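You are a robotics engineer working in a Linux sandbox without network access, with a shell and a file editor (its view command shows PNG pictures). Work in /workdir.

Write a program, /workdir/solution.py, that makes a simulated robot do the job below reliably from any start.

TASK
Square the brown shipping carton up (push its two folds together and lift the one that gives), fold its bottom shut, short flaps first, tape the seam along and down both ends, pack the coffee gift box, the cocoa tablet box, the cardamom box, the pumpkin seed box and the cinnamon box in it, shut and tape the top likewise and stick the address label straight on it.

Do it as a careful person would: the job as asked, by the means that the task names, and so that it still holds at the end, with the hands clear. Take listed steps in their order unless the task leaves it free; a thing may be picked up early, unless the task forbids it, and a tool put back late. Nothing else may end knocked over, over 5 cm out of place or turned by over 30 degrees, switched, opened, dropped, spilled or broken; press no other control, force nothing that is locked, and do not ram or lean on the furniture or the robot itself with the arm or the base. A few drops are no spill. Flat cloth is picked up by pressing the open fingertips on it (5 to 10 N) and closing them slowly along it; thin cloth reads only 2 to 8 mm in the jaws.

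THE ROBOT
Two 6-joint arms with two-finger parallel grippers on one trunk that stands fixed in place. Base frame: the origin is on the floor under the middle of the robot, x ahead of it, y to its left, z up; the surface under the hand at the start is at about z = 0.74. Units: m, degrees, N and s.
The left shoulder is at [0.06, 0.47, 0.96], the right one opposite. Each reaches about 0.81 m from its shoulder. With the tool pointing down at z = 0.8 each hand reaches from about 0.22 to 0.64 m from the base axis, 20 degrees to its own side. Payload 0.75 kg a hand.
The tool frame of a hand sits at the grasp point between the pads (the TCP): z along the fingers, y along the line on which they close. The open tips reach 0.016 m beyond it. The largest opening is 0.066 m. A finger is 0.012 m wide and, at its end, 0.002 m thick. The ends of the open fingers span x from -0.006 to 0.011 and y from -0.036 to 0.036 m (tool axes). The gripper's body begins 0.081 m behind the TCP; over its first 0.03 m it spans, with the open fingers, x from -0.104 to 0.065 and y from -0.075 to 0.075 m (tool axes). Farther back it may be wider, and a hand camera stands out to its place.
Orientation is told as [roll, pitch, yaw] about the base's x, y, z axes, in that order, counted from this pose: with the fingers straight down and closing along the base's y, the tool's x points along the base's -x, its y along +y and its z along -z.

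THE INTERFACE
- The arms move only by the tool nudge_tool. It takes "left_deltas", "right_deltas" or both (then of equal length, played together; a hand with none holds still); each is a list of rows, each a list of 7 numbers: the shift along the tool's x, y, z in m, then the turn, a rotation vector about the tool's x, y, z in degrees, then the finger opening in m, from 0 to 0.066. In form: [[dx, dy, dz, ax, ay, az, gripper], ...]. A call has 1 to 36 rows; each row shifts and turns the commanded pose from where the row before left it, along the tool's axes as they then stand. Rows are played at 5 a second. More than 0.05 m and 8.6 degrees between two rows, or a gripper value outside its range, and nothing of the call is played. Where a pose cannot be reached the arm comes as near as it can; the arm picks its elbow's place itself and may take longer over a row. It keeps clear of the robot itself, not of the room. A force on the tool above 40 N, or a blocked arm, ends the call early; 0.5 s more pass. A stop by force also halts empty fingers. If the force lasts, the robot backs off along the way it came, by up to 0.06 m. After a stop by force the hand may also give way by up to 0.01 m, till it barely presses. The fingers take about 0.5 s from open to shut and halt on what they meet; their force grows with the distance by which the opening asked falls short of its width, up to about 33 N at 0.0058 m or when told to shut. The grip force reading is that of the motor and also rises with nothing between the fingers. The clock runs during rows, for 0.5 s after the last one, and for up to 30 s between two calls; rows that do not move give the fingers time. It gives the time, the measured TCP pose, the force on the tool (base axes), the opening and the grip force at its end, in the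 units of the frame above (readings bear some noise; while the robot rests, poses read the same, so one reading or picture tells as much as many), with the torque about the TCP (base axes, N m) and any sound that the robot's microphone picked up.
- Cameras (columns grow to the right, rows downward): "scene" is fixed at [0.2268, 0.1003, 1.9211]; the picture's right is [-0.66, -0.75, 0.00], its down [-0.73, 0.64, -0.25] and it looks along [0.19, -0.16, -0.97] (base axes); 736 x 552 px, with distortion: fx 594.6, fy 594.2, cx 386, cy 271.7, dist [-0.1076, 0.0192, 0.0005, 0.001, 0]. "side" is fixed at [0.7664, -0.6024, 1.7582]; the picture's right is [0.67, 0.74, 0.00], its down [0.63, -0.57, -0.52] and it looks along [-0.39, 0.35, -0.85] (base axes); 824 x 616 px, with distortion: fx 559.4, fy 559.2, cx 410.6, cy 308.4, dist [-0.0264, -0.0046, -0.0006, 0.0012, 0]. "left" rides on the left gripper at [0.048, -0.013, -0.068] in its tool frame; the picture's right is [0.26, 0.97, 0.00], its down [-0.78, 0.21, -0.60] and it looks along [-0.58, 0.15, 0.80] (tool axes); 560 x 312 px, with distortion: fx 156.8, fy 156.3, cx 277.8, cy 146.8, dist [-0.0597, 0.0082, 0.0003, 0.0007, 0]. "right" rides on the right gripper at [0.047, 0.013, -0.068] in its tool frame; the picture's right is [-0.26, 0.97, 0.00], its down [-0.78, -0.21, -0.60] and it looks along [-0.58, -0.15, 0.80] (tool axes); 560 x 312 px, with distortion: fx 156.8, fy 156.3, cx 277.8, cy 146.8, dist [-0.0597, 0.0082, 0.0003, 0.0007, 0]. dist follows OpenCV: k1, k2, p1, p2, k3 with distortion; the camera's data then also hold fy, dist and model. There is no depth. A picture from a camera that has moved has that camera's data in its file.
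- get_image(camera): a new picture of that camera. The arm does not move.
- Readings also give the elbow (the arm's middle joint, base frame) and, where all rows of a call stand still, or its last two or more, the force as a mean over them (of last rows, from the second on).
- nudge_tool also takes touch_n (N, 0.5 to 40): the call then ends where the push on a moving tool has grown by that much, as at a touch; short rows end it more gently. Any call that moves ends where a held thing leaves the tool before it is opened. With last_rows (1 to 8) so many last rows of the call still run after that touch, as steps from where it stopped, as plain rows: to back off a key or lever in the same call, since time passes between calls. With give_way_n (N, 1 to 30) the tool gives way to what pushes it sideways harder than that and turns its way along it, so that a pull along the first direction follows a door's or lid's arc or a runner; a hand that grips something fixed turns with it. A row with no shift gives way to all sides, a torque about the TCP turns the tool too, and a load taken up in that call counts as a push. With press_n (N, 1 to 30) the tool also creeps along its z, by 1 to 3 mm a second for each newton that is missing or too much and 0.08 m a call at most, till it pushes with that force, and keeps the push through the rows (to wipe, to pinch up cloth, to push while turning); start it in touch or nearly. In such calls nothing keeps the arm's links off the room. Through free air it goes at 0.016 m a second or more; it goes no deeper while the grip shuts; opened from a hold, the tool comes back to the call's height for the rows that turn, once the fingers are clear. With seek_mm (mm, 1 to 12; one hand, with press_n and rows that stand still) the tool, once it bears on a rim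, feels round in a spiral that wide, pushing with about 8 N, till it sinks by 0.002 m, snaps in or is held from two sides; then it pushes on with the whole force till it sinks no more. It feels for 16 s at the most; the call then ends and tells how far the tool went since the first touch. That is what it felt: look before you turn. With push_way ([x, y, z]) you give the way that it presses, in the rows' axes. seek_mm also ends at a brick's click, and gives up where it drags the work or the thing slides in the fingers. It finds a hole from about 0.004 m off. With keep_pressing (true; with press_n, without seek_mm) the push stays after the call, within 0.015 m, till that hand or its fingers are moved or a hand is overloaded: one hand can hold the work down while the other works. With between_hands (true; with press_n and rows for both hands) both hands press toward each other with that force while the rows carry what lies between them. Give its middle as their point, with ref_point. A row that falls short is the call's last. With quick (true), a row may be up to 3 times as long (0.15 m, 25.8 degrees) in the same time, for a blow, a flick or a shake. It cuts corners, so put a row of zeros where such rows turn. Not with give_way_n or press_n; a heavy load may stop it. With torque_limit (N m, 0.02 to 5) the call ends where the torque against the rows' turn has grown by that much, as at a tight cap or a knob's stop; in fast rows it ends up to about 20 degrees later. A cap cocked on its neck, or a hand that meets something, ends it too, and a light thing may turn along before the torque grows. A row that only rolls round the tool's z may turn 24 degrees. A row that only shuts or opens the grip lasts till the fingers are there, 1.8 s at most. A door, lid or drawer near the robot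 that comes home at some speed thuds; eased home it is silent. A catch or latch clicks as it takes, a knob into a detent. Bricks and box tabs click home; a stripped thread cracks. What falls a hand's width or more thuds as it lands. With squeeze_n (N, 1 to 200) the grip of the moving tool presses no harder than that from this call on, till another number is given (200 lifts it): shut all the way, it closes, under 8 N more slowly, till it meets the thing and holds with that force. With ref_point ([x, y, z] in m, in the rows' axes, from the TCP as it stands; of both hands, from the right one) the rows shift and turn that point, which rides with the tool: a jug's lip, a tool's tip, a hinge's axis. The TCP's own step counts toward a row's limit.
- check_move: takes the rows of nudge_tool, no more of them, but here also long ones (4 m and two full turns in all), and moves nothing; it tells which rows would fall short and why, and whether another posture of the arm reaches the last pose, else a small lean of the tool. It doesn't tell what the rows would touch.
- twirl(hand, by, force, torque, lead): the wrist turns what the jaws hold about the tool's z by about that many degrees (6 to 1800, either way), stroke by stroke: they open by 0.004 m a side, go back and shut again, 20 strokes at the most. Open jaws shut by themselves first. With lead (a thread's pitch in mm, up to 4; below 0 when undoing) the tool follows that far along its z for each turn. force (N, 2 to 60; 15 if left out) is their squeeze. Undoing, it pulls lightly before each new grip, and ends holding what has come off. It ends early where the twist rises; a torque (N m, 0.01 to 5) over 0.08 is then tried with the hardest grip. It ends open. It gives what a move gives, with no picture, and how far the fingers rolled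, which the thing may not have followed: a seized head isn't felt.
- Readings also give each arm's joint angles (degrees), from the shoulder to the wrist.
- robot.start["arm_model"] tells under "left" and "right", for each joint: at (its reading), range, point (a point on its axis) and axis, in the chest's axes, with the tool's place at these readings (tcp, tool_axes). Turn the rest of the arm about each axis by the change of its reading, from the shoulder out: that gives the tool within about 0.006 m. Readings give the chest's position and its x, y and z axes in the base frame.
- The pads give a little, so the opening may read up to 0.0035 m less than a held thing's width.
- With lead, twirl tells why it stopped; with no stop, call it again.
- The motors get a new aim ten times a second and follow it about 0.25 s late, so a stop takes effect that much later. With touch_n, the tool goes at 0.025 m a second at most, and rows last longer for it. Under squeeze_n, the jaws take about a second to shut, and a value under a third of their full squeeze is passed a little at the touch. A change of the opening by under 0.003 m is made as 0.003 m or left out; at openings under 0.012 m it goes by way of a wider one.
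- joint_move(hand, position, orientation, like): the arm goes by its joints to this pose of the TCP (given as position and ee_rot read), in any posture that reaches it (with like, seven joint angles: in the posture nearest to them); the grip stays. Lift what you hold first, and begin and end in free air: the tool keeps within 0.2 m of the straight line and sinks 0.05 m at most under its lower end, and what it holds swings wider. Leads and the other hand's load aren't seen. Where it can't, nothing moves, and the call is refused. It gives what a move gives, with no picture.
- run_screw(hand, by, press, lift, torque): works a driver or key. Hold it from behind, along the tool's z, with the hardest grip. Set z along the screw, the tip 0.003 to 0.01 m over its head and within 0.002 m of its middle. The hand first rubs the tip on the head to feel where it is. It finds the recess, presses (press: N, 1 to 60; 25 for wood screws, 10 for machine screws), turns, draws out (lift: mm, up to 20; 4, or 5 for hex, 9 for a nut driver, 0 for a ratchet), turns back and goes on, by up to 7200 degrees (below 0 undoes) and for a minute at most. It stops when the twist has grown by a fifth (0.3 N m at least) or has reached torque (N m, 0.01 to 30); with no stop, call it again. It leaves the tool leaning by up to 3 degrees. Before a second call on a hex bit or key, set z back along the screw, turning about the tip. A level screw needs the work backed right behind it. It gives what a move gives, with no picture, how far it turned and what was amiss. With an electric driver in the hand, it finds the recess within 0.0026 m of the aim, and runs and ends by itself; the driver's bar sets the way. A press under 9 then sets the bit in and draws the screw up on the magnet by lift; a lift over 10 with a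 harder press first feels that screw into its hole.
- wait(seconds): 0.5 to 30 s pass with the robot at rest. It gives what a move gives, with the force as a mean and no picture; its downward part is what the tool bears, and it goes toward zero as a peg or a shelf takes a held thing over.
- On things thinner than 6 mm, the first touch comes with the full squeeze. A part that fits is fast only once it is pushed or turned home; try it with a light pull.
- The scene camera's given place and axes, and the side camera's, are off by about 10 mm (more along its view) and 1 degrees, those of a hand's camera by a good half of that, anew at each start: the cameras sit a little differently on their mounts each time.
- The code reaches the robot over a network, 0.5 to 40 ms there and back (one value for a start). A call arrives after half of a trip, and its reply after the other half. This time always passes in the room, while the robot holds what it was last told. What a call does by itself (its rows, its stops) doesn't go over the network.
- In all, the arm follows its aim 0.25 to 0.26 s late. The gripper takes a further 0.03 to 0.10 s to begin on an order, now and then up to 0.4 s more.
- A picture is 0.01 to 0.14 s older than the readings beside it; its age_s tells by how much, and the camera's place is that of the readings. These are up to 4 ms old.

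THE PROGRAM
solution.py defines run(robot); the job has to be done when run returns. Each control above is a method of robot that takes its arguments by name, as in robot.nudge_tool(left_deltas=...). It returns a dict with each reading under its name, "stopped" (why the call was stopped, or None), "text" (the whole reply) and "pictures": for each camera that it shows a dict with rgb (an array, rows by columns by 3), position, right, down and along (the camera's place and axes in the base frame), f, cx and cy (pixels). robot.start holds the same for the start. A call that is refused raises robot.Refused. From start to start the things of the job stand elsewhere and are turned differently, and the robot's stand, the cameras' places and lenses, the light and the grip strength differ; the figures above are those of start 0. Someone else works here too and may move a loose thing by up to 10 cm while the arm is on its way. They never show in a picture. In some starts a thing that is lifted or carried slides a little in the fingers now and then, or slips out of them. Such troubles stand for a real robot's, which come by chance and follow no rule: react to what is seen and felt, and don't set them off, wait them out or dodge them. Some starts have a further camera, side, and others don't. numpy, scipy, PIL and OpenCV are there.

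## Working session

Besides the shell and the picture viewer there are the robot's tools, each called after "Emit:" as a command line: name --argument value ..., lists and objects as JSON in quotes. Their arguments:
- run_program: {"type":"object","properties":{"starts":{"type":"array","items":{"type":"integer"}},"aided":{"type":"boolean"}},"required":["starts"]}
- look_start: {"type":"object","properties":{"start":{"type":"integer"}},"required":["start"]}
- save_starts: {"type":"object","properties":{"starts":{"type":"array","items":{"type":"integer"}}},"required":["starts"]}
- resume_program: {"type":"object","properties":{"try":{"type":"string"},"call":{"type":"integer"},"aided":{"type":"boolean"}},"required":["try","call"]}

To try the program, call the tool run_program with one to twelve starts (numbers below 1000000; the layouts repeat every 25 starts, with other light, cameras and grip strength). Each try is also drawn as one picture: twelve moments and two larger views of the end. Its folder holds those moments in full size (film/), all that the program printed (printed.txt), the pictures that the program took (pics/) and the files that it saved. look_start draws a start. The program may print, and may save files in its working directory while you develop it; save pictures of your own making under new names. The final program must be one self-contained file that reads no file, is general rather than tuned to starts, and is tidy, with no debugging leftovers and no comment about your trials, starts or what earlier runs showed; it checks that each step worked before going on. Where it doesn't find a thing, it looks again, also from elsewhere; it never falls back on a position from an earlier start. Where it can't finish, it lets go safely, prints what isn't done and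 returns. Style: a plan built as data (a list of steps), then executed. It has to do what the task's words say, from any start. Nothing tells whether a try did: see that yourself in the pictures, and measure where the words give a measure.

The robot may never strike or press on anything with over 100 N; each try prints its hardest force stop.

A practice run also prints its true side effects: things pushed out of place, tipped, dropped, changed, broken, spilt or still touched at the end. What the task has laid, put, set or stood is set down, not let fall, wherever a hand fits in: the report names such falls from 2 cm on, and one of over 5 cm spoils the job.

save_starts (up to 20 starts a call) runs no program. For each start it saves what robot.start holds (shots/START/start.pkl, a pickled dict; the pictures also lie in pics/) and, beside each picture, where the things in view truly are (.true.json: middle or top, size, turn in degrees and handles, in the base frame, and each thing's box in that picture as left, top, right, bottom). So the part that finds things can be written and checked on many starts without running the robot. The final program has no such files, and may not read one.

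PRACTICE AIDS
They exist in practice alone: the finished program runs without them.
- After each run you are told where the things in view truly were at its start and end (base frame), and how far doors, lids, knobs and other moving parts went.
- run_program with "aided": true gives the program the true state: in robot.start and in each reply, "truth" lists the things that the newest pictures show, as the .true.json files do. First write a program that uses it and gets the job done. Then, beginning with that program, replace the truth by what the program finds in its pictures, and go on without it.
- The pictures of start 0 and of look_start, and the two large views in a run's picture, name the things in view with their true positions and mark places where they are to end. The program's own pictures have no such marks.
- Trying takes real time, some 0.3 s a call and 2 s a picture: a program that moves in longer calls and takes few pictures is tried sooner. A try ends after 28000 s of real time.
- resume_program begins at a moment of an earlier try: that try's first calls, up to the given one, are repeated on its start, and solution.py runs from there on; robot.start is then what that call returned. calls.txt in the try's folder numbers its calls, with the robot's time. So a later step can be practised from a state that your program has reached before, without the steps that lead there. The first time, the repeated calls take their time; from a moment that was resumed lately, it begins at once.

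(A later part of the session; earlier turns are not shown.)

```bash
cd /workdir; ls; wc -l src/*.py dev/*.py tools/*; cat dev/h.py
```

```text
dev
pics
runs
shots
solution.py
src
start0
tmp
tools
   154 src/a_geometry.py
   335 src/b_motion.py
   281 src/c_sight.py
   160 src/d_things.py
   154 src/e_job.py
   142 src/f_square.py
   119 src/g_fold.py
   190 src/h_tape.py
   150 src/i_pack.py
    98 src/j_label.py
    95 src/z_plan.py
    51 dev/clash.py
   166 dev/core0.py
    10 dev/drypatch.py
    85 dev/fold.py
    72 dev/geo.py
    61 dev/gunlab.py
    23 dev/gunx.py
   193 dev/h.py
    55 dev/lab.py
    20 dev/shots.py
    37 dev/sqx.py
    46 dev/truth.py
    19 tools/brief.py
    15 tools/calls.py
    10 tools/crop.py
    38 tools/dry.py
    69 tools/dry2.py
     5 tools/fit.py
    25 tools/fitk.py
    18 tools/fitk2.py
     9 tools/gt.py
    18 tools/handview.py
     6 tools/ims.py
     2 tools/last.sh
     2 tools/log.sh
    12 tools/mont.py
    12 tools/ortho.py
     4 tools/rep.py
     8 tools/sub.py
  2969 total
"""development harness: builds src into one module, logs, records replies, checkpoints the job"""
import sys,glob,pickle,os,copy,types,time,json,traceback
_src=''.join(open(f).read() for f in sorted(glob.glob('/workdir/src/*.py')))
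_path='/workdir/tmp/lib_%d.py'%os.getpid() if os.getcwd()=='/workdir' else os.path.abspath('lib.py')
if os.getcwd()!='/workdir': open(_path,'w').write(_src)
else:
    import linecache; linecache.cache[_path]=(len(_src),None,_src.splitlines(True),_path)
lib=types.ModuleType('lib'); sys.modules['lib']=lib; exec(compile(_src,_path,'exec'),lib.__dict__)
from lib import *
sys.path.insert(0,'/workdir/dev')
from truth import carton_truth,gun_truth
np.set_printoptions(precision=4,suppress=True,linewidth=200)
D=types.SimpleNamespace(n=0,truth={},gauge=(np.eye(3),np.zeros(3)),mute=False,job=None,record=True,out=None,step='',dry=False)
def log(*a):
    if D.out: print(*a,file=D.out); return
    with open('log.txt','a') as f: print(*a,file=f)
lib.log=log; lib.DRY=False
def mm(v): return (np.asarray(v)*1000).round(0).astype(int)
lib.mm=mm
def loadall(f):
    o=[]; f=open(f,'rb')
    try:
        while 1: o.append(pickle.load(f))
    except EOFError: return o
def pack(r):
    r=dict(r); r['pictures']={k:{**p,'rgb':cv2.imencode('.png',p['rgb'])[1]} for k,p in r.get('pictures',{}).items()}; return r
def unpack(r):
    r=dict(r); r['pictures']={k:{**p,'rgb':cv2.imdecode(p['rgb'],1)} for k,p in r.get('pictures',{}).items()}; return r
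def take(r):
    if 'truth' in r:
        T={t['name'].replace('brown shipping ',''):t for t in r['truth']}; has=any('flap' in k or 'wall' in k for k in T)
        D.truth={**{k:v for k,v in D.truth.items() if not(has and 'carton' in k)},**{k:v for k,v in T.items() if has or 'carton' not in k}}; D.stale=not has
_call=Rig.call
def call(s,name,**kw):
    D.n+=1; k=len(s.sounds)
    try: r=_call(s,name,**kw)
    except s.robot.Refused as e:
        log('REFUSED',D.n,name,str(e)[:100])
        if D.record: pickle.dump((D.n,name,None),open('replies.pkl','ab'))
        raise
    take(r)
    if 'left_position' in r: D.F=[vec(*r[k+'_contact_force']).round().astype(int) for k in SIDES]
    if D.record: pickle.dump((D.n,name,pack(r)),open('replies.pkl','ab'))
    if r.get('stopped'): log('STOP',D.n,r['stopped'][:90])
    if [x for x in s.sounds[k:] if not(D.mute and x=='rip')]: log('SND',D.n,*s.sounds[k:])
    if 'out of reach' in r['text']: log('REACH',D.n)
    return r
Rig.call=call
Rig.__getstate__=lambda s:{k:v for k,v in s.__dict__.items() if k!='robot'}
def mark(name,step=None):
    if D.record: pickle.dump((D.n,name,step,pickle.dumps((D.job,D.gauge,D.truth))),open('marks.pkl','ab'))
    log('MARK',D.n,name)
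lib.mark=mark
def restore(robot,run,call):
    n,name,step,blob=[m for m in loadall('/workdir/runs/%s/marks.pkl'%run) if m[0]==call][-1]
    D.job,D.gauge,D.truth=pickle.loads(blob); D.n=n; D.job.rig.robot=robot
    if type(robot).__name__=='Mock': robot.dry(D.job)
    return step
def setgauge():
    C=carton_truth(D.truth); c=D.job.carton
    if C: R=rot_z(c.yaw-yaw_of(C['R'][:,0])); D.gauge=R,c.centre-R@flat(C['t'])
def mine(p): return D.gauge[0]@vec(*p)+D.gauge[1]
def ct():
    C=carton_truth(D.truth)
    if C: C.update(R=D.gauge[0]@C['R'],t=mine(C['t']),c=mine(C['c']))
    return C
def angles(tag=''):
    C=ct()
    if D.dry: return
    if not C: return log(tag,D.n,'no truth')
    R=C['R']; up=abs(R[2,0])>.7
    log(tag,D.n,'STALE'*getattr(D,'stale',0),'th=%.0f'%C['th'],'c' if up else 'o',mm(C['c' if up else 't']),'yaw=%.1f'%yaw_of(R[:,1 if up else 0]),'tilt=%.0f'%np.degrees(np.arccos(abs(R[2,0 if up else 2]))),*['%s=%.0f'%(k,v) for k,v in sorted(C['fl'].items(),key=lambda kv:kv[0][::-1]) if abs(v)>3],'lag',*[mm(a.lag) for a in D.job.rig.arms.values()])
lib.angles=angles
def forces(tag=''): log(tag,D.n,*[x for a,F in zip(D.job.rig.arms.values(),D.F) for x in('|',mm(a.tips),'lag',mm(a.lag),'F',F)])
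lib.forces=forces
def snap(cam,tag=''):
    r=D.job.rig.call('get_image',camera=cam); cv2.imwrite('im%03d_%s_%s.png'%(D.n,tag,cam),r['pictures'][cam]['rgb'][:,:,::-1])
lib.snap=snap
def drive(robot,plan,source=None,upto=None):
    """run plan (name, step, args) from its start or from the mark source=(run, call)"""
    D.dry=type(robot).__name__=='Mock'; first=0
    if source: first=restore(robot,*source) or 0
    else: D.job=Job(robot); take(robot.start); D.record and pickle.dump((0,'start',pack(robot.start)),open('replies.pkl','ab'))
    if source and isinstance(first,str): names=[p[0] for p in plan]; first=names.index(first) if first in names else 0
    for i,(what,step,*args) in list(enumerate(plan))[first:]:
        mark(what,what); t0=time.process_time()
        try: step(D.job,*args)
        except Trouble as e: log('TROUBLE',D.n,what,e); angles('at'); mark('trouble'); return False
        except Exception: log('CRASH',D.n,traceback.format_exc()[-700:]); mark('crash'); return False
        if step is survey: setgauge(); calib(D.job)
        angles('done %.0fs'%(time.process_time()-t0))
        if what==upto: break
    mark('end',plan[i+1][0] if i+1<len(plan) else None); return True
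class Replay:
    """gives back the recorded replies of a run"""
    class Refused(Exception): pass
    def __init__(s,run,call=0):
        s.R={n:(name,r) for n,name,r in loadall('/workdir/runs/%s/replies.pkl'%run)}; s.start=unpack(s.R[0][1]) if 0 in s.R else None; s.n=call; D.record=False; D.out=sys.stdout; D.n=call
    def __getattr__(s,name):
        def f(**kw):
            s.n+=1
            while s.R[s.n][0]!=name: s.n+=1
            if s.R[s.n][1] is None: raise s.Refused()
            return unpack(s.R[s.n][1])
        return f
def montage(ims,cols,name='m',scale=1):
    h=max(i.shape[0] for i in ims); w=max(i.shape[1] for i in ims); ims=list(ims)+[np.zeros((1,1,3),np.uint8)]*(-len(ims)%cols)
    P=[cv2.copyMakeBorder(np.uint8(i),0,h-i.shape[0],0,w-i.shape[1],0) for i in ims]
    M=np.vstack([np.hstack(P[i:i+cols]) for i in range(0,len(P),cols)])
    cv2.imwrite('/workdir/tmp/%s.png'%name,cv2.resize(M,None,fx=scale,fy=scale,interpolation=cv2.INTER_AREA)[:,:,::-1])
def draw(V,S,k=1):
    im=cv2.resize(np.uint8(V.rgb),None,fx=k,fy=k,interpolation=cv2.INTER_CUBIC); V.place()
    for sh in S:
        e=Sighting(V,sh,3)
        if not len(e.found): continue
        ok=np.zeros(len(e.found),bool); ok[e.found]=np.abs(e.misses())<1.2
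        for p,o in zip(V.project(e.points()),ok): cv2.circle(im,tuple(((p+.5)*k).astype(int)),int(k>1),(0,255,0) if o else (255,0,255),-1)
    return im
lib.draw=draw
def calib(job):
    o=[]
    for n,sh in job.loose.items():
        t=D.truth.get(n) or D.truth.get('red '+n)
        if t:
            p=mine(t['handles'][0] if 'gun' in n else t['centre']); o.append('%s %s %.1f'%(n[:4],mm(sh.value[:2]-p[:2]),wrap(sh.yaw-t['yaw']-(0 if 'gun' in n else 90)-yaw_of(D.gauge[0][:,0]),180)))
    log('  gauge',mm(mine((.45,0,0))-vec(.45,0,0))[:2],'%.2f'%yaw_of(D.gauge[0][:,0]),'edge %.3f'%job.near_edge,*o)
    for a in job.rig.arms.values(): log('  ',a.side,a.offsets.value.round(1),mm(a.seat.value[:3]),a.seat.value[3:5].round(1),mm(a.mount.value[:3]))
def report(job,shape,views,sightings):
    C=ct(); v=shape.value; e=''
    if C:
        up=abs(C['R'][2,0])>.7; e='err %s yaw %.1f th %.1f'%(mm(v[:2]-C['c' if up else 't'][:2]),wrap(v[2]-yaw_of(C['R'][:,1 if up else 0]),180),v[3]-C['th'])
    log('  seen',D.n,mm(v[:2]),v[2:].round(0).astype(int),e,'match',*['%.2f'%match([s]) for s in sightings])
    if D.record: cv2.imwrite('fit%03d.jpg'%D.n,np.vstack([cv2.resize(draw(views[0],[shape]),(560,420))]+[draw(V,[shape]) for V in views[1:]])[:,:,::-1])
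lib.report=report
def seen(job,name,view,sightings):
    sh=job.loose[name]; t=D.truth.get(name) or D.truth.get('red '+name); e=''
    if t: p=mine(t['handles'][0] if 'gun' in name else t['centre']); e='err %s %.1f'%(mm(sh.value[:2]-p[:2]),wrap(sh.yaw-t['yaw']-(0 if 'gun' in name else 90)-yaw_of(D.gauge[0][:,0]),180))
    log('  over',D.n,name[:4],mm(sh.value[:2]),'%.0f'%sh.yaw,e,'match %.2f %.2f'%(match(sightings),on_edges(view,sh)))
    if D.record: cv2.imwrite('fit%03d.jpg'%D.n,draw(view,[sh],2)[:,:,::-1])
lib.seen=seen
def truegun():
    """roller and axes of the gun in the right hand"""
    t=gun_truth(D.truth)
    if not t or D.dry: return None,None
    d=D.gauge[0]@t['d']; z=-D.job.rig.right.pose.R[:,2]; z=unit(z-d*(d@z)); G=np.c_[d,np.cross(z,d),z]@rot_z(-10.2)
    return mine(t['h'])+G@ROLLER,G
def inhand(tag=''):
    r,G=truegun(); a=D.job.rig.right; P=a.pose
    if r is not None: log(tag,D.n,'roller in hand',mm((r-P.p)@P.R),'turn',rotvec(P.R.T@G@DOWN@rot_z(180)).round(1),'gap',a.gap,'lag',mm(a.lag),a.q.round(0).astype(int))
lib.inhand=inhand
def rolled(tag,want):
    r,G=truegun(); C=ct(); a=D.job.rig.right; site=D.job.site
    if r is None or not C: return
    t=heading(yaw_of(C['R'][:,1])); t=t*np.sign(t@site.along); M=np.array([t,np.cross(t,Z),Z]); x=-G[:,0]
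    log(tag,D.n,'want',mm(want[:2]),want[2],'true',mm(M@(r-C['c'])),'al %.0f'%np.degrees(np.arctan2(x[2],x@t)),'ax',np.degrees(M@G[:,2])[[0,2]].round().astype(int),'lag',mm(M@a.lag),'slid',mm(M@(C['c']-site.centre))[:2],'%.1f'%wrap(yaw_of(t)-site.yaw),'fl',*['%.0f'%v for k,v in sorted(C['fl'].items()) if k[0] in 'fb' and v>20],'rips',D.job.rig.sounds.count('rip'))
lib.rolled=rolled; D.mute=True
def boxlog(name,arm,tag):
    if D.dry: return
    t=D.truth.get(name); C=ct(); site=D.job.site; M=np.array([site.along,site.across,Z]); o=[]
    if t:
        c=mine(t['centre']); P=arm.pose
        o=['hand',mm((c-P.p)@P.R),'tilt',t.get('tilt')]+(['at',mm(M@(c-site.centre-FLOOR*Z)),'yaw %.0f'%wrap(t['yaw']-90+yaw_of(D.gauge[0][:,0])-site.yaw,180)] if tag!='lifted' else [])
    if C and tag not in('lifted','over'): o+=['slid',mm(M@(C['c']-site.centre))[:2],*['%s=%.0f'%(k,v) for k,v in C['fl'].items() if k[1]=='t' and abs(v)>3]]
    log('  ',name[:4],tag,D.n,*o,'lag',mm(M@arm.lag),'gap',arm.gap)
lib.boxlog=boxlog
def labellog(tag):
    if D.dry: return
    t=D.truth.get('address label'); f=D.truth.get('label feeder'); a=D.job.rig.left; site=D.job.site; M=np.array([site.along,site.across,Z])
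    if t: c=mine(t['centre']); log('  label',tag,D.n,'hand',mm((c-a.tips)@a.pose.R),'site',mm(M@(c-site.at(0,0,LONG_HINGE))),'yaw',t['yaw'],'tilt',t['tilt'],'z',t['foot_top_z'],'size',t['size'],'feeder',f and (mm(f['centre'][:2]),f['yaw']),'gap',a.gap,'lag',mm(a.lag),mm(D.job.rig.right.lag))
    else: log('  label',tag,'unseen')
lib.labellog=labellog
exec(open('/workdir/dev/clash.py').read())
def views_at(run,call,count=3):
    """job and the last pictures up to that call, offline"""
    run=os.path.basename(glob.glob('/workdir/runs/%s*'%run)[0]); D.record=False; D.out=sys.stdout
    n0=max(m[0] for m in loadall('/workdir/runs/%s/marks.pkl'%run) if m[0]<call); restore(None,run,n0); job=D.job
    RR=[x for x in loadall('/workdir/runs/%s/replies.pkl'%run) if n0<x[0]<=call and x[2]]; want=[n for n,k,r in RR if k=='get_image'][-count:]; V=[]
    for n,k,r in RR:
        take(r)
        if 'left_position' in r:
            for a in job.rig.arms.values(): a.read(r)
        if n in want: (cam,p),=unpack(r)['pictures'].items(); V.append(job.eyes.view(cam,p))
    return job,V
def trueshape():
    C=ct(); up=C['R'][2,0]; e='b' if up<0 else 't'; yaw=yaw_of(C['R'][:,1]*(1 if up<0 else -1)); o='fbrl' if up<0 else 'fblr'
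    return Site(flat(C['c']),yaw,ON_FLAPS if up<0 else ON_BOTTOM,C['th'] if up<0 else 180-C['th']),[C['fl'].get(w+e,0) for w in o]
def wedgelog():
    if D.dry: return
    C=ct(); site=D.job.site; a=D.job.rig.right
    if not C: return
    t=heading(yaw_of(C['R'][:,1])); t=t*np.sign(t@site.along); M=np.array([t,np.cross(t,Z),Z])
    log('   right tips',mm(M@(a.tips-C['c'])-SHORT_HINGE*Z),'lag',mm(M@a.lag),'slid',mm(M@(C['c']-site.centre))[:2],'%.1f'%wrap(yaw_of(t)-site.yaw))
lib.wedgelog=wedgelog
```

```bash
cd /workdir; cat src/z_plan.py src/e_job.py
```

```text
# --------------------------------------------------------------------------- after a mishap

def withdraw(job, arm):
    """Open a hand that carries nothing, draw it back and lift it; lift one that does."""
    if not job.taken or job.taken.arm is not arm:
        job.rig.grip(**{arm.side: min(arm.gap + 0.025, OPEN)})
        job.rig.move_one(arm, backed(arm.goal, 0.025), step=0.008)
    job.rig.move_one(arm, shifted(arm.goal, max(0.12 if job.taken else 0, 1.03 - arm.tips[2]) * Z), step=0.012)


def put_back(job):
    """Lay down what a hand still holds where it was taken."""
    arm, name, pose = job.taken
    if name == "tape gun" and holds_gun(arm):
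        put_gun_back(job)
    elif name == "address label" or arm.gap > 0.01:
        job.rig.swing_one(arm, shifted(pose, 0.12 * Z, 0))
        job.rig.move_one(arm, pose._replace(gap=0), step=0.008)
        job.rig.move_one(arm, [pose, backed(pose, 0.06), shifted(backed(pose, 0.06), 0.1 * Z)], step=0.008)
    job.taken = None
    arm.trim[:] = 0


def let_go(job):
    """Get both hands empty and out of the way, as far as that can be done."""
    rig = job.rig
    moves = [partial(withdraw, job, arm) for arm in rig.arms.values() if norm(arm.goal_q - PARKED.q) > 1]
    for move in moves + [partial(put_back, job)] * bool(job.taken) + [partial(rig.swing, PARKED, PARKED)]:
        try:
            move()
        except (Trouble, rig.robot.Refused) as trouble:
            print("While letting go:", trouble)


def review(job):
    """Find out afresh where the carton is and how its flaps stand."""
    site = job.site
    if site.level == LYING:
        shapes = [Carton(site._replace(opening=angle), wall_doubt=6) for angle in (2, 12, 24)]
    else:
        shapes = [Carton(site, flaps, 8, 8) for flaps in (UP, (10, 10, 40, 40), (10, 10, 90, 90), SHUT)]
    job.inspect(*shapes, far=0.18, turn=44)
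    job.rig.swing(PARKED, PARKED)


# --------------------------------------------------------------------------- the plan

ATTEMPTS = 4
PACKING_SITE = Site(vec(0.4, 0, 0), 157, ON_BOTTOM)
SLOTS = {"coffee gift box": Slot(-0.056, -0.038, 0, 22, (23, -17)),
         "cocoa tablet box": Slot(0.056, -0.038, 0, 22, (0,)),
         "cardamom box": Slot(0.045, 0.036, 0, 20, (6,)),
         "pumpkin seed box": Slot(-0.052, 0.036, 0, 20, (23, -20)),
         "cinnamon box": Slot(-0.052, 0.03, 0.032, 16, (21, -20))}
TAPING = [take_gun, tape_seam, put_gun_back, check_tape]

# Each stage begins and ends with empty hands. After a mishap it begins anew, and steps that are done pass by themselves.
PLAN = [("find the things", [survey]),
        ("square the carton up", [open_carton, stand_carton_up, square_carton]),
        ("fold the bottom's short flaps", [fold_bottom_short_flaps]),
        ("shut and tape the bottom", [partial(move_carton, site=WORK_SITE), fold_long_flaps, *TAPING]),
        ("turn the carton over", [partial(roll_carton, site=Site(vec(0.4, -0.025, 0), 162, ON_END), grip=(-0.025, 0.012)),
                                  partial(roll_carton, site=PACKING_SITE, grip=(-0.036, 0.025)),
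                                  partial(move_carton, site=PACKING_SITE)]),
        *((f"pack the {name}", [partial(pack_box, name=name, slot=slot)]) for name, slot in SLOTS.items()),
        ("shut and tape the top", [partial(move_carton, site=WORK_SITE._replace(level=ON_BOTTOM)),
                                   partial(fold_top_short_flaps, along=0.06), partial(fold_long_flaps, along=0.06), *TAPING]),
        ("stick the label on", [take_label, stick_label]),
        ("rub the label on", [rub_label])]


def carry_out(job, steps):
    """Go through the steps of a stage, anew after each mishap; returns whether they have all worked."""
    for attempt in range(ATTEMPTS):
        try:
            if attempt and survey not in steps:
                review(job)
            for step in steps:
                step(job)
            return True
        except Exception as trouble:
            print("Trouble:", trouble)
            let_go(job)
    return False


def run(robot):
    job = Job(robot)
    for index, (_, steps) in enumerate(PLAN):
        if not carry_out(job, steps):
            print("Not done:", "; ".join(name for name, _ in PLAN[index:]))
            return
    print("The carton is packed, taped and labelled.")


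# --------------------------------------------------------------------------- the job and its survey

SURVEY = ((0, 35, 75, 55, 80, 115), (-5, 10, 120, 65, 80, -30), (50, 45, 45, 0, 95, 15),
          (45, 0, 130, 25, 10, -20), (80, 55, 30, -45, 105, -100), (80, 5, 125, -65, 55, -75))
FOUND = 0.55  # this share of a thing's outline or look has to match
CROSS = np.array([Z, X + Z, Z - X])  # the middle and both ends of a block's top
Taken = namedtuple("Taken", "arm name pose")


class Job:
    """The robot and what is known of the things."""
    site = property(lambda self: self.carton.site)

    def __init__(self, robot):
        self.rig = Rig(robot)
        self.eyes = Eyes(self.rig)
        self.near_edge = None  # of the table
        self.carton = None
        self.loose = {"tape gun": Shape(lying_gun, ("red", "not red"), (0.45, 0, 0), LOOSE),
                      "address label": Shape(lying_label, ("white", "not white"), (0.45, 0, 0), LOOSE),
                      **{name: Shape(partial(lying_box, box.size), ("not table", "table"), (0.45, 0, 0), LOOSE)
                         for name, box in BOXES.items()}}  # what lies on the table
        self.looks = {}  # of the boxes' tops
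        self.taken = None  # which arm holds which of these, and in what pose it took it

    def obstacles(self, names):
        """The blocks that those loose things take up; the label stands for its feeder."""
        bulk = {"address label": standing_feeder, "tape gun": partial(lying_gun, blocks=GUN_BULK)}
        return np.vstack([np.zeros((0, 4, 3))] + [bulk.get(name, self.loose[name].build)(*self.loose[name].value) for name in names])

    def room_for(self, site, left=None, right=None, margin=0.015):
        """The nearest site to that one where the carton, and hands in those poses, are in reach and clear of the loose things."""
        hands = [(arm, pose) for arm, pose in zip(self.rig.arms.values(), (left, right)) if pose]
        blocks = np.vstack([Carton(site).blocks] + [placed(hand_blocks(pose.gap), pose.p, pose.R) for _, pose in hands])
        shifts = grid(np.arange(-0.08, 0.035, 0.01), np.arange(-0.08, 0.145, 0.01), [0])
        shifts = shifts[site.centre[0] + shifts[:, 0] > self.near_edge + 0.075]
        strain = vec(*(sum(max(arm.reach(shifted(pose, shift)) - REACH, 0) for arm, pose in hands) for shift in shifts))
        room = np.minimum(clearance(blocks, np.vstack([self.obstacles(self.loose), [PLATE]]), shifts), margin)
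        return site._replace(centre=site.centre + shifts[np.argmin(np.linalg.norm(shifts * (1.5, 1, 1), axis=1) + 3 * strain - 10 * room)])

    def inspect(self, *shapes, far=0.12, turn=32):
        """Look at the carton from above and from both hands; fit the shapes it may have, and keep the one that suits best."""
        self.rig.swing(*(Pose(vec(0.29, -0.02 - 0.33 * arm.sign, 1.09), rot_z(68 * arm.sign) @ DOWN, OPEN)
                         for arm in self.rig.arms.values()))
        views = [self.eyes.look(camera) for camera in ("scene", *SIDES)]

        def suits(shape):
            search(views[0], shape, around(shape, far, 0.01, turn, 4), 0.01)
            sightings = fit([(view, shape) for view in views], [shape, *(view.guesses[-1] for view in views[1:])], (10, 5, 3))
            report(self, shape, views, sightings)
            return match(sightings)

        merits = [suits(shape) for shape in shapes]
        require(max(merits) > 0.4, "the carton does not look as it should")
        self.carton = shapes[np.argmax(merits)]
        self.update(views[0])

    def glance(self, flaps=SHUT):
        """Follow up from above where the standing carton has slid to; returns the view, if the carton shows in it."""
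        view, shape = self.eyes.look(), Carton(self.site, flaps, 1, 0)
        sightings = fit([(view, shape)], [shape], (16, 8, 3))
        report(self, shape, [view], sightings)
        if match(sightings) > 0.4:
            self.carton = shape
            return view
        return None

    def confirm(self, view, name):
        """Whether the view shows a loose thing about where it is thought to be; puts it where it shows."""
        shape, before = self.loose[name], self.loose[name].value.copy()
        places = around(shape, 0.012, 0.004, 12, 4)
        merit = recognise(view, shape, self.looks[name], places) if name in self.looks else search(view, shape, places, 0.006)
        confirmed(self, name, view, merit)
        put(shape, shape.value if merit > FOUND else before)
        return merit > FOUND

    def spot(self, view, name, known):
        """Look for a loose thing all over the table, but where the carton and the known things are; returns its match."""
        shape, spots = self.loose[name], partial(spots_of, view, [self.carton.blocks, self.obstacles(known)], self.near_edge)
        if name == "tape gun":
            return search(view, shape, turned(spots("red", 0.78), np.arange(0, 360, 8)), 0.008)
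        if name == "address label":
            return search(view, shape, turned(spots("white", 0.815), np.arange(90, 270, 8)), 0.006)
        tops = spots("not table", TABLE + BOXES[name].size[2])
        if name in self.looks:
            return recognise(view, shape, self.looks[name], turned(tops, np.arange(0, 360, 12)))
        return search(view, shape, turned(tops, np.arange(0, 180, 12)), 0.006, BOXES[name].colour)

    def update(self, view, anew=False):
        """Follow up the loose things whose places are in sight, or else all, the clearest first; returns those found."""
        before = {name: shape.value.copy() for name, shape in self.loose.items()}
        sought = [name for name, shape in self.loose.items() if anew or view.shows(shape.blocks[0, 0] + CROSS @ shape.blocks[0, 1:]).all()]
        found = [name for name in sought if self.confirm(view, name)]
        for least in (0.8, 0.65, FOUND):
            for name in sought:
                if name not in found and self.spot(view, name, found) > least:
                    found.append(name)
        for name, shape in self.loose.items():
            put(shape, shape.value if name in found else before[name])
            if name in found and name in BOXES and name not in self.looks:
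                self.looks[name] = top_colours(view, shape, shape.value[None])[0]
        return found

    def hover_over(self, name, arm, grasp, height):
        """Bring the hand over a loose thing, wherever it has been put meanwhile; returns the pose in which to take it."""
        shape, move = self.loose[name], partial(self.rig.swing_one, arm)
        for attempt in range(4):
            move(PARKED)
            self.update(self.eyes.look(), anew=attempt > 0)
            aimed = grasp(shape)
            move([backed(aimed, 0.12), backed(aimed, height)])
            self.rig.settle(arm.side)
            view = self.eyes.look(arm.side)
            if self.confirm(view, name):
                sightings = fit([(view, shape)], [shape], (8, 4, 3))
                seen(self, name, view, sightings)
                if norm(rotvec(grasp(shape).R.T @ aimed.R)) < 20:
                    return grasp(shape)
            move(backed(aimed, 0.12))
        raise Trouble(f"the {name} is not to be found")


def survey(job):
    """Find the things and, from pictures of them in many postures, the faults of the arms and cameras."""
    rig, eyes = job.rig, job.eyes
    rig.swing(PARKED, PARKED)
    before = eyes.look()
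    job.near_edge, job.carton = table_edge(before), Carton(Site(vec(0.45, 0.05, 0), 0, LYING, 2), wall_doubt=0)
    require(search(before, job.carton, around(job.carton, 0.24, 0.015, 44, 4), 0.012) > 0.4, "the flat carton is not to be seen")
    marks = [job.carton] + [job.loose[name] for name in job.update(before, anew=True)]
    views = []
    for side in SIDES:
        for q in SURVEY:
            rig.swing(**{side: Posture(q)})
            views.append(eyes.look(side))
        rig.swing(**{side: PARKED})
    after = eyes.look()
    marks = [shape for shape in marks if match([Sighting(after, shape, 3)]) > 0.8 * match([Sighting(before, shape, 3)])]
    require(job.carton in marks, "the carton has been moved")
    require(calibrate(job, views, after, marks), "the pictures from the hands do not agree with the one from above")
    job.near_edge = table_edge(after)
    job.update(after, anew=True)


def calibrate(job, views, scene, marks):
    arms, fingers = job.rig.arms.values(), [(view, Fingers()) for view in views]
    fit(fingers, [arm.mount for arm in arms], (22, 12, 5))
    guesses = [job.eyes.scene, *marks, *(guess for arm in arms for guess in (arm.offsets, arm.seat))]
    fit([(view, job.carton) for view in views] + [(scene, shape) for shape in marks], guesses, (36, 20, 10))
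    guesses += [arm.mount for arm in arms] + [view.guesses[-1] for view in views]
    sightings = fit([(view, shape) for view in views + [scene] for shape in marks] + fingers, guesses, (6, 3))
    return all(match([s for s in sightings if s.view.arm is arm and s.shape is job.carton]) > 0.5 for arm in arms)
```

```bash
cd /workdir; cat src/a_geometry.py src/b_motion.py
```

```text
"""Assembles a flat shipping carton, packs five boxes in it, tapes it shut and labels it.

Lengths are in metres and angles in degrees, in the robot's base frame.
"""
import re
from collections import namedtuple
from functools import partial

import cv2
import numpy as np
from scipy import ndimage
from scipy.optimize import least_squares
from scipy.spatial import cKDTree
from scipy.spatial.transform import Rotation

# --------------------------------------------------------------------------- geometry

X, Y, Z = np.eye(3)
DOWN = np.diag([-1.0, 1.0, -1.0])  # tool axes with the fingers straight down
TABLE = 0.74
TIP = 0.016  # the fingertips reach this far beyond the tool's centre point
OPEN = 0.066

Pose = namedtuple("Pose", "p R gap", defaults=(None, None))  # None keeps that part as it is


class Trouble(Exception):
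    """A step did not work."""


def require(condition, complaint):
    if not condition:
        raise Trouble(complaint)


def vec(*values):
    return np.array(values, float)


def norm(v):
    return float(np.linalg.norm(v))


def unit(v):
    return np.asarray(v, float) / norm(v)


def sin(angle):
    return np.sin(np.radians(angle))


def cos(angle):
    return np.cos(np.radians(angle))


def tan(angle):
    return np.tan(np.radians(angle))


def wrap(angle, period=360):
    return (angle + period / 2) % period - period / 2


def heading(yaw):
    return vec(cos(yaw), sin(yaw), 0)


def yaw_of(v):
    return float(np.degrees(np.arctan2(v[1], v[0])))


def flat(p):
    return vec(p[0], p[1], 0)


def rot_x(a):
    return np.array([[1, 0, 0], [0, cos(a), -sin(a)], [0, sin(a), cos(a)]])


def rot_y(a):
    return np.array([[cos(a), 0, sin(a)], [0, 1, 0], [-sin(a), 0, cos(a)]])


def rot_z(a):
    return np.array([[cos(a), -sin(a), 0], [sin(a), cos(a), 0], [0, 0, 1]])


def rotvec(R):
    return Rotation.from_matrix(R).as_rotvec(degrees=True)


def rotation(v):
    return cv2.Rodrigues(np.radians(np.asarray(v, float)))[0]


def aim(z, x=None, y=None):
    """Tool axes with the fingers along z and the tool's x (or y) as near as can be to x (or y)."""
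    z = unit(z)
    if y is None:
        y = np.cross(z, x)
    y = unit(y - z * (z @ y))
    return np.column_stack([np.cross(y, z), y, z])


def pointing(yaw, pitch, flip=1):
    """Tool axes pointing toward yaw and pitch below level, the fingers side by side."""
    return aim(heading(yaw) * cos(pitch) - Z * sin(pitch), y=flip * heading(yaw + 90))


def tips_at(point, R, gap=None):
    return Pose(point - TIP * R[:, 2], R, gap)


def backed(pose, distance, gap=None):
    """The pose drawn back along its fingers."""
    return Pose(pose.p - distance * pose.R[:, 2], pose.R, pose.gap if gap is None else gap)


def shifted(pose, offset, gap=None):
    return Pose(pose.p + offset, pose.R, pose.gap if gap is None else gap)


def between(a, b, share):
    return Pose(a.p + (b.p - a.p) * share, a.R @ rotation(rotvec(a.R.T @ b.R) * share), b.gap)


def ramp(value, low, high):
    return np.clip((value - low) / (high - low), 0, 1)


def grid(*ranges):
    return np.stack(np.meshgrid(*ranges, indexing="ij"), -1).reshape(-1, len(ranges))


def block(centre, axes, half):
    """A cuboid as four rows: its centre and its three half edges."""
    return np.vstack([centre, (axes * half).T])


def span(low, high):
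    return block(np.add(low, high) / 2, np.eye(3), np.abs(np.subtract(high, low)) / 2)


def placed(blocks, origin, axes):
    blocks = np.asarray(blocks) @ axes.T
    blocks[:, 0] += origin
    return blocks


class Guess:
    """Numbers that pictures are to pin down, and how far off they may be beforehand."""

    def __init__(self, value, spread):
        self.value, self.prior, self.spread = vec(*value), vec(*value), vec(*spread)


# --------------------------------------------------------------------------- arms

SIDES = ("left", "right")
JOINT_MIN = vec(-175, -104, 2, -175, -105, -175)
JOINT_MAX = vec(175, 70, 178, 175, 126, 175)
ELBOW = vec(0.06, 0, 0.3)  # from the shoulder, with the upper arm upright
FOREARM = 0.3
HAND = 0.1997  # from the wrist to the tool's centre point
REACH = 0.565  # the wrist is kept this near to the shoulder
FRICTION = vec(0.15, 0.8, 0.36, 0.12, 0.17, 0.2)  # how far each joint trails its command
SAG_WRIST = vec(0, 2.7, 0.8, 0, 0, 0)  # how far it sags for each metre of lever to the wrist
SAG_HAND = vec(0, 0.7, 1.0, 1.8, 1.5, 0)  # and from there to the fingers
GIVE = vec(0.32, 0.32, 0.17, 0.72, 0.3, 3)  # how far it gives for each newton metre
ROWS_PER_CALL = 36
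Posture = namedtuple("Posture", "q gap", defaults=(OPEN,))
PARKED = Posture((-30, -40, 120, 0, 90, 0))  # out of the scene camera's view of the table


def hand_blocks(gap):
    """Fingers, then the body of a hand, in the tool's axes."""
    fingers = [span((-wide, way * gap / 2, start), (wide, way * (gap / 2 + thick), end)) for way in (1, -1)
               for wide, thick, start, end in ((0.011, 0.008, 0, TIP), (0.019, 0.018, -0.025, 0), (0.029, 0.028, -0.08, -0.025))]
    return np.array(fingers + [span((-0.025, -0.075, -0.107), (0.025, 0.075, -0.081)),
                               span((-0.113, -0.023, -0.145), (-0.04, 0.023, -0.098)),
                               span((0.03, -0.03, -0.1), (0.065, 0.03, -0.075)),
                               span((-0.045, -0.03, -0.235), (0.035, 0.03, -0.1))])


def link_block(start, end, across, half):
    return block((start + end) / 2, aim(end - start, y=across), (half, half, norm(end - start) / 2 + half))


class Arm:
    """One arm: its kinematics, its readings and what it has been told."""

    def __init__(self, side):
        self.side = side
        self.sign = 1 if side == "right" else -1
        self.shoulder = vec(0.06, -0.47 * self.sign, 0.96)
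        self.offsets = Guess([0] * 6, [1.5, 1, 1.5, 2.5, 2.5, 2.5])  # of the joints from their readings
        self.seat = Guess([0] * 6, [0.007, 0.007, 0.004, 0.25, 0.25, 0.01])  # shift and tilt of the shoulder
        self.mount = Guess([0] * 6, [0.004, 0.004, 0.006, 0.6, 0.6, 0.6])  # shift and turn of the hand camera
        self.told = self.q = self.gap = None  # as read
        self.goal_q = self.goal_gap = None  # where it is meant to be
        self.sent = None  # the commanded pose that brings it there
        self.way = np.zeros(6)  # in which sense each joint moved last
        self.trim = np.zeros(6)  # what a load adds to the joints' sag
        self.adrift = False  # whether the robot's command may differ from the one sent

    def read(self, reply):
        angles = Rotation.from_euler("xyz", reply[self.side + "_ee_rot"], degrees=True)
        self.told = Pose(vec(*reply[self.side + "_position"]), angles.as_matrix() @ DOWN)
        self.q = np.delete(vec(*reply[self.side + "_joint angles"]), 2)
        self.gap = reply[self.side + "_finger_gap"]

    @property
    def pose(self):
        return self.corrected(self.told, self.q)

    @property
    def goal(self):
        return self.pose_at(self.goal_q, self.goal_gap)

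    @property
    def tips(self):
        return self.pose.p + TIP * self.pose.R[:, 2]

    @property
    def lag(self):
        """How far the tool stands off its goal, which is how hard it presses."""
        return self.pose.p - self.goal.p

    def ideal(self, q):
        """Elbow, wrist and tool points from the shoulder, the tool's axes and the joints' axes of a faultless arm."""
        s = self.sign
        turret = rot_z(s * q[0])
        forearm = turret @ rot_y(q[1] + q[2])
        twisted = forearm @ rot_z(s * q[3])
        R = twisted @ rot_y(q[4]) @ rot_z(s * q[5])
        elbow = turret @ rot_y(q[1]) @ ELBOW
        wrist = elbow + FOREARM * forearm[:, 2]
        axes = np.array([s * Z, turret[:, 1], turret[:, 1], s * forearm[:, 2], twisted[:, 1], s * R[:, 2]])
        return np.array([elbow, wrist, wrist + HAND * R[:, 2]]), R, axes

    def links(self, q):
        """Elbow, wrist and tool points and the tool's axes when the joints read q."""
        points, R, _ = self.ideal(q + self.offsets.value)
        tilt = rotation(self.seat.value[3:])
        return points @ tilt.T + self.shoulder + self.seat.value[:3], tilt @ R

    def pose_at(self, q, gap=None):
        points, R = self.links(q)
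        return Pose(points[2], R, gap)

    def corrected(self, told, q):
        (points, R, _), real = self.ideal(q), self.pose_at(q)
        return Pose(real.p + told.p - self.shoulder - points[2], real.R @ R.T @ told.R)

    def blocks(self, q, gap):
        """The hand's blocks, then forearm and upper arm."""
        (elbow, wrist, tool), R = self.links(q)
        across = heading(self.sign * q[0] + 90)
        return np.vstack([placed(hand_blocks(gap), tool, R),
                          [link_block(elbow, wrist, across, 0.033), link_block(self.shoulder, elbow, across, 0.04)]])

    def reach(self, pose):
        return norm(pose.p - HAND * pose.R[:, 2] - self.shoulder - self.seat.value[:3])

    def eased(self, pose):
        """The pose, leaned about its fingertips as far toward the shoulder as it takes to reach it."""
        if self.reach(pose) <= REACH:
            return pose
        fingers, length = pose.R[:, 2], HAND + TIP
        tips = pose.p + TIP * fingers
        ray = tips - self.shoulder - self.seat.value[:3]
        most = np.arccos(min((ray @ ray + length ** 2 - REACH ** 2) / (2 * norm(ray) * length), 1))
        lean = np.degrees(np.arccos(fingers @ unit(ray)) - most)
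        return tips_at(tips, rotation(lean * unit(np.cross(fingers, ray))) @ pose.R, pose.gap)

    def joints_for(self, pose, near=None):
        """Joint readings for the pose, with the wrist nearest to near or least twisted; None if it is too far away."""
        s, tilt = self.sign, rotation(self.seat.value[3:])
        w = (pose.p - HAND * pose.R[:, 2] - self.shoulder - self.seat.value[:3]) @ tilt
        upper, slant = norm(ELBOW), np.degrees(np.arctan2(ELBOW[0], ELBOW[2]))
        c = (w @ w - upper ** 2 - FOREARM ** 2) / (2 * upper * FOREARM)
        if abs(c) > 1:
            return None
        bend = np.degrees(np.arccos(c))
        lean = np.degrees(np.arctan2(np.hypot(w[0], w[1]), w[2])
                          - np.arctan2(FOREARM * sin(bend), upper + FOREARM * c))
        M = (tilt @ rot_z(yaw_of(w)) @ rot_y(lean + bend)).T @ pose.R
        twist, roll = yaw_of(M[:, 2]), yaw_of((-M[2, 0], M[2, 1]))
        pitch = np.degrees(np.arccos(np.clip(M[2, 2], -1, 1)))
        arm = (s * yaw_of(w), lean - slant, bend + slant)
        both = (vec(*arm, s * twist, pitch, s * roll), vec(*arm, s * twist + 180, -pitch, s * roll + 180))
        return min((wrap(q - self.offsets.value) for q in both),
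                   key=lambda q: abs(q[3]) + 10 * max(-35 - q[4], 0) if near is None else np.abs(wrap(q - near))[3:].sum())

    def along_line(self, start, end, q, count):
        """Joint readings from q on, in so many steps along the straight way between two poses."""
        angles = [q]
        for share in np.arange(1, count + 1) / count:
            angles.append(self.joints_for(between(start, end, share), angles[-1]))
            require(within_limits(angles[-1]), f"the {self.side} arm cannot follow the way to {end.p.round(2)}")
        return np.array(angles)

    def ways_along(self, path):
        """With the wrist bent either way: how far the joints keep off their limits along the poses, and the first posture."""
        path = [self.eased(pose) for pose in path]
        q = self.joints_for(path[0])
        for angles in ([q], [self.joints_for(path[0], wrap(q + (0, 0, 0, 180, -2 * q[4], 180)))]):
            for pose in path[1:]:
                angles.append(angles[-1] + wrap(self.joints_for(pose, angles[-1]) - angles[-1]))
            yield np.minimum(angles - JOINT_MIN, JOINT_MAX - angles)[:, 3:].min(), Posture(tuple(angles[0]), path[0].gap)

    def start_of(self, path):
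        return max(self.ways_along(path))[1]

    def can_reach(self, pose, margin=4, reach=0.585):
        return self.reach(pose) < reach and within_limits(self.joints_for(pose), margin)

    def pushing(self, pose, force):
        """The pose to aim at so that the fingertips push with that force when they are held in the pose."""
        q = self.joints_for(self.eased(pose), self.goal_q)
        (elbow, wrist, tool), R, axes = self.ideal(q)
        levers = tool + TIP * R[:, 2] - np.array([0 * Z, 0 * Z, elbow, wrist, wrist, wrist])
        return self.pose_at(q + GIVE * (np.cross(axes, levers) @ force), pose.gap)

    def command_for(self, q, way):
        """The pose to command so that the soft joints come to rest at q."""
        (elbow, wrist, tool), _, axes = self.ideal(q)
        hubs = np.array([0 * Z, 0 * Z, elbow, wrist, wrist, wrist])
        lift = SAG_WRIST * np.cross(axes, wrist - hubs)[:, 2] + SAG_HAND * np.cross(axes, tool - wrist)[:, 2]
        points, R, _ = self.ideal(np.clip(q + lift + FRICTION * way + self.trim, JOINT_MIN + 0.5, JOINT_MAX - 0.5))
        return Pose(self.shoulder + points[2], R)

    def row_to(self, q, gap):
        """The next row of a nudge, which takes the arm on to the joint angles q."""
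        self.way = np.clip(self.way + (q - self.goal_q) / 0.15, -1, 1)
        self.goal_q, self.goal_gap = q, gap
        new, old = self.command_for(q, self.way), self.sent
        shift, turn = old.R.T @ (new.p - old.p), rotvec(old.R.T @ new.R)
        shift *= min(1, 0.049 / max(norm(shift), 1e-9))
        turn *= min(1, 8.5 / max(norm(turn), 1e-9))
        self.sent = Pose(old.p + old.R @ shift, old.R @ rotation(turn))
        return [*map(float, shift), *map(float, turn), float(np.clip(gap, 0, OPEN))]

    def rest_where_it_is(self, gap):
        """After a stop the robot's command is the pose at which it stands."""
        self.goal_q, self.goal_gap, self.sent, self.adrift = self.q, gap, self.told, True


def within_limits(q, margin=0):
    return q is not None and bool((q > JOINT_MIN + margin).all() and (q < JOINT_MAX - margin).all())


class Rig:
    """Moves both arms along paths of poses."""

    def __init__(self, robot):
        self.robot = robot
        self.arms = {side: Arm(side) for side in SIDES}
        self.left, self.right = self.arms.values()
        self.sounds = []
        for arm in self.arms.values():
            arm.read(robot.start)
            arm.rest_where_it_is(OPEN)

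    def call(self, name, **arguments):
        reply = getattr(self.robot, name)(**arguments)
        if "left_position" in reply:
            for arm in self.arms.values():
                arm.read(reply)
        for heard in re.findall(r"heard: (.*)", reply["text"]):
            self.sounds += re.findall(r"\w+", heard)
        for side in re.findall(r"(left|right) hand out of reach", reply["text"]):
            self.arms[side].adrift = True
        return reply

    def anchor(self, side):
        """Tell an arm in free air its pose outright, as rows only ever add to the pose commanded before."""
        arm = self.arms[side]
        if arm.adrift or np.abs(arm.goal_q - arm.q).max() > 8:
            pose = arm.command_for(arm.goal_q, arm.way)
            angles = Rotation.from_matrix(pose.R @ DOWN).as_euler("xyz", degrees=True)
            try:
                self.call("joint_move", hand=side, position=pose.p.tolist(), orientation=angles.tolist(),
                          like=np.insert(arm.goal_q, 2, 0).tolist())
                arm.sent, arm.adrift = pose, False
            except self.robot.Refused:
                pass

    def leap(self, arm, posture):
        """Go to a posture through a straight wrist, where rows would leave open which way it bends."""
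        arm.goal_q = vec(*posture.q)
        self.anchor(arm.side)
        require(np.abs(arm.goal_q - arm.q).max() < 15, f"the {arm.side} arm has not come to its posture")

    def plan(self, paths, step, turn, by_joints):
        """Joint angles and finger openings, row by row, for paths that both arms follow together."""
        rows = {side: [] for side in paths}
        here = {side: (self.arms[side].goal, self.arms[side].goal_q) for side in paths}
        for index in range(max(map(len, paths.values()))):
            legs, count = {}, 1
            for side, path in paths.items():
                arm, (start, q0) = self.arms[side], here[side]
                end = path[min(index, len(path) - 1)]
                if isinstance(end, Posture):
                    end, q1 = arm.pose_at(vec(*end.q), end.gap), vec(*end.q)
                else:
                    end = arm.eased(Pose(*(old if new is None else new for old, new in zip(start, end))))
                    q1 = arm.joints_for(end)
                require(not by_joints or within_limits(q1), f"the {side} arm cannot reach {end.p.round(2)}")
                samples = [arm.pose_at(q) for q in np.linspace(q0, q1, 13)] if by_joints else [start, end]
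                pace = max(max(norm(b.p - a.p) / step, norm(rotvec(a.R.T @ b.R)) / turn)
                           for a, b in zip(samples, samples[1:]))
                count = max(count, int(np.ceil(max(pace * (len(samples) - 1), by_joints and np.abs(q1 - q0).max() / 12))))
                legs[side] = start, end, q0, q1
            for count in (count, 2 * count, 3 * count):
                parts = {side: np.linspace(q0, q1, count + 1) if by_joints else self.arms[side].along_line(start, end, q0, count)
                         for side, (start, end, q0, q1) in legs.items()}
                fastest = max(np.abs(np.diff(part, axis=0)).max() for part in parts.values())
                if fastest < 16:
                    break
            require(fastest < 60, "a wrist cannot follow its way")
            for side, (_, end, _, _) in legs.items():
                rows[side] += [(q, end.gap) for q in parts[side][1:]]
                here[side] = end, parts[side][-1]
        return rows

    def play(self, rows):
        """Play planned rows; returns why the robot stopped, or None."""
        while len(next(iter(rows.values()))):
            deltas = {side + "_deltas": [self.arms[side].row_to(*row) for row in part[:ROWS_PER_CALL]]
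                      for side, part in rows.items()}
            stopped, done = self.call("nudge_tool", **deltas)["stopped"], ROWS_PER_CALL
            if stopped:
                at = re.search(r"row (\d+)", stopped)
                done = min(int(at.group(1)) if at else done, len(next(iter(deltas.values()))))
                for side, part in rows.items():
                    self.arms[side].rest_where_it_is(part[max(done - 1, 0)][1])
                if "left the tool" not in stopped:
                    return stopped
                rows = {side: part[:done] + part[max(done - 1, 0):] for side, part in rows.items()}
            rows = {side: part[done:] for side, part in rows.items()}
        return None

    def move(self, left=None, right=None, step=0.025, turn=6, rest=1, by_joints=False):
        """Move to a pose or through a list of poses, by at most step and turn a row, and rest some rows."""
        paths = {side: path if isinstance(path, list) else [path]
                 for side, path in zip(SIDES, (left, right)) if path is not None}
        rows = self.plan(paths, step, turn, by_joints)
        return self.play({side: part + part[-1:] * rest for side, part in rows.items()})

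    def swing(self, left=None, right=None):
        """Move through free air by the joints."""
        stopped = self.move(left, right, step=0.04, turn=8, rest=2, by_joints=True)
        require(not stopped, f"an arm was stopped on its way: {stopped}")
        for side, path in zip(SIDES, (left, right)):
            if path is not None:
                self.anchor(side)

    def move_one(self, arm, path, **pace):
        return self.move(**{arm.side: path}, **pace)

    def swing_one(self, arm, path):
        self.swing(**{arm.side: path})

    def follow(self, pairs, **pace):
        """Move both hands through a list of pairs of poses."""
        return self.move(*map(list, zip(*pairs)), **pace)

    def back_off(self, distance, gap=None):
        self.move(*(backed(arm.goal, distance, gap) for arm in self.arms.values()))

    def grip(self, rest=4, **gaps):
        self.move(**{side: Pose(None, None, gap) for side, gap in gaps.items()}, rest=rest)

    def settle(self, *sides, tries=2):
        """In free air, take out what the arms stand off their goals."""
        for side in sides or SIDES:
            self.anchor(side)
        for _ in range(tries):
            rows = {}
            for side in sides or SIDES:
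                arm = self.arms[side]
                error = arm.goal_q - arm.q
                if norm(arm.lag) > 0.0015 or np.abs(error[3:]).max() > 0.7:
                    arm.trim = np.clip(arm.trim + error, -4, 4)
                    arm.way = np.where(np.abs(error) > 0.12, np.sign(error), arm.way)
                    rows[side] = [(arm.goal_q, arm.goal_gap)] * 2
            if rows:
                self.play(rows)
```

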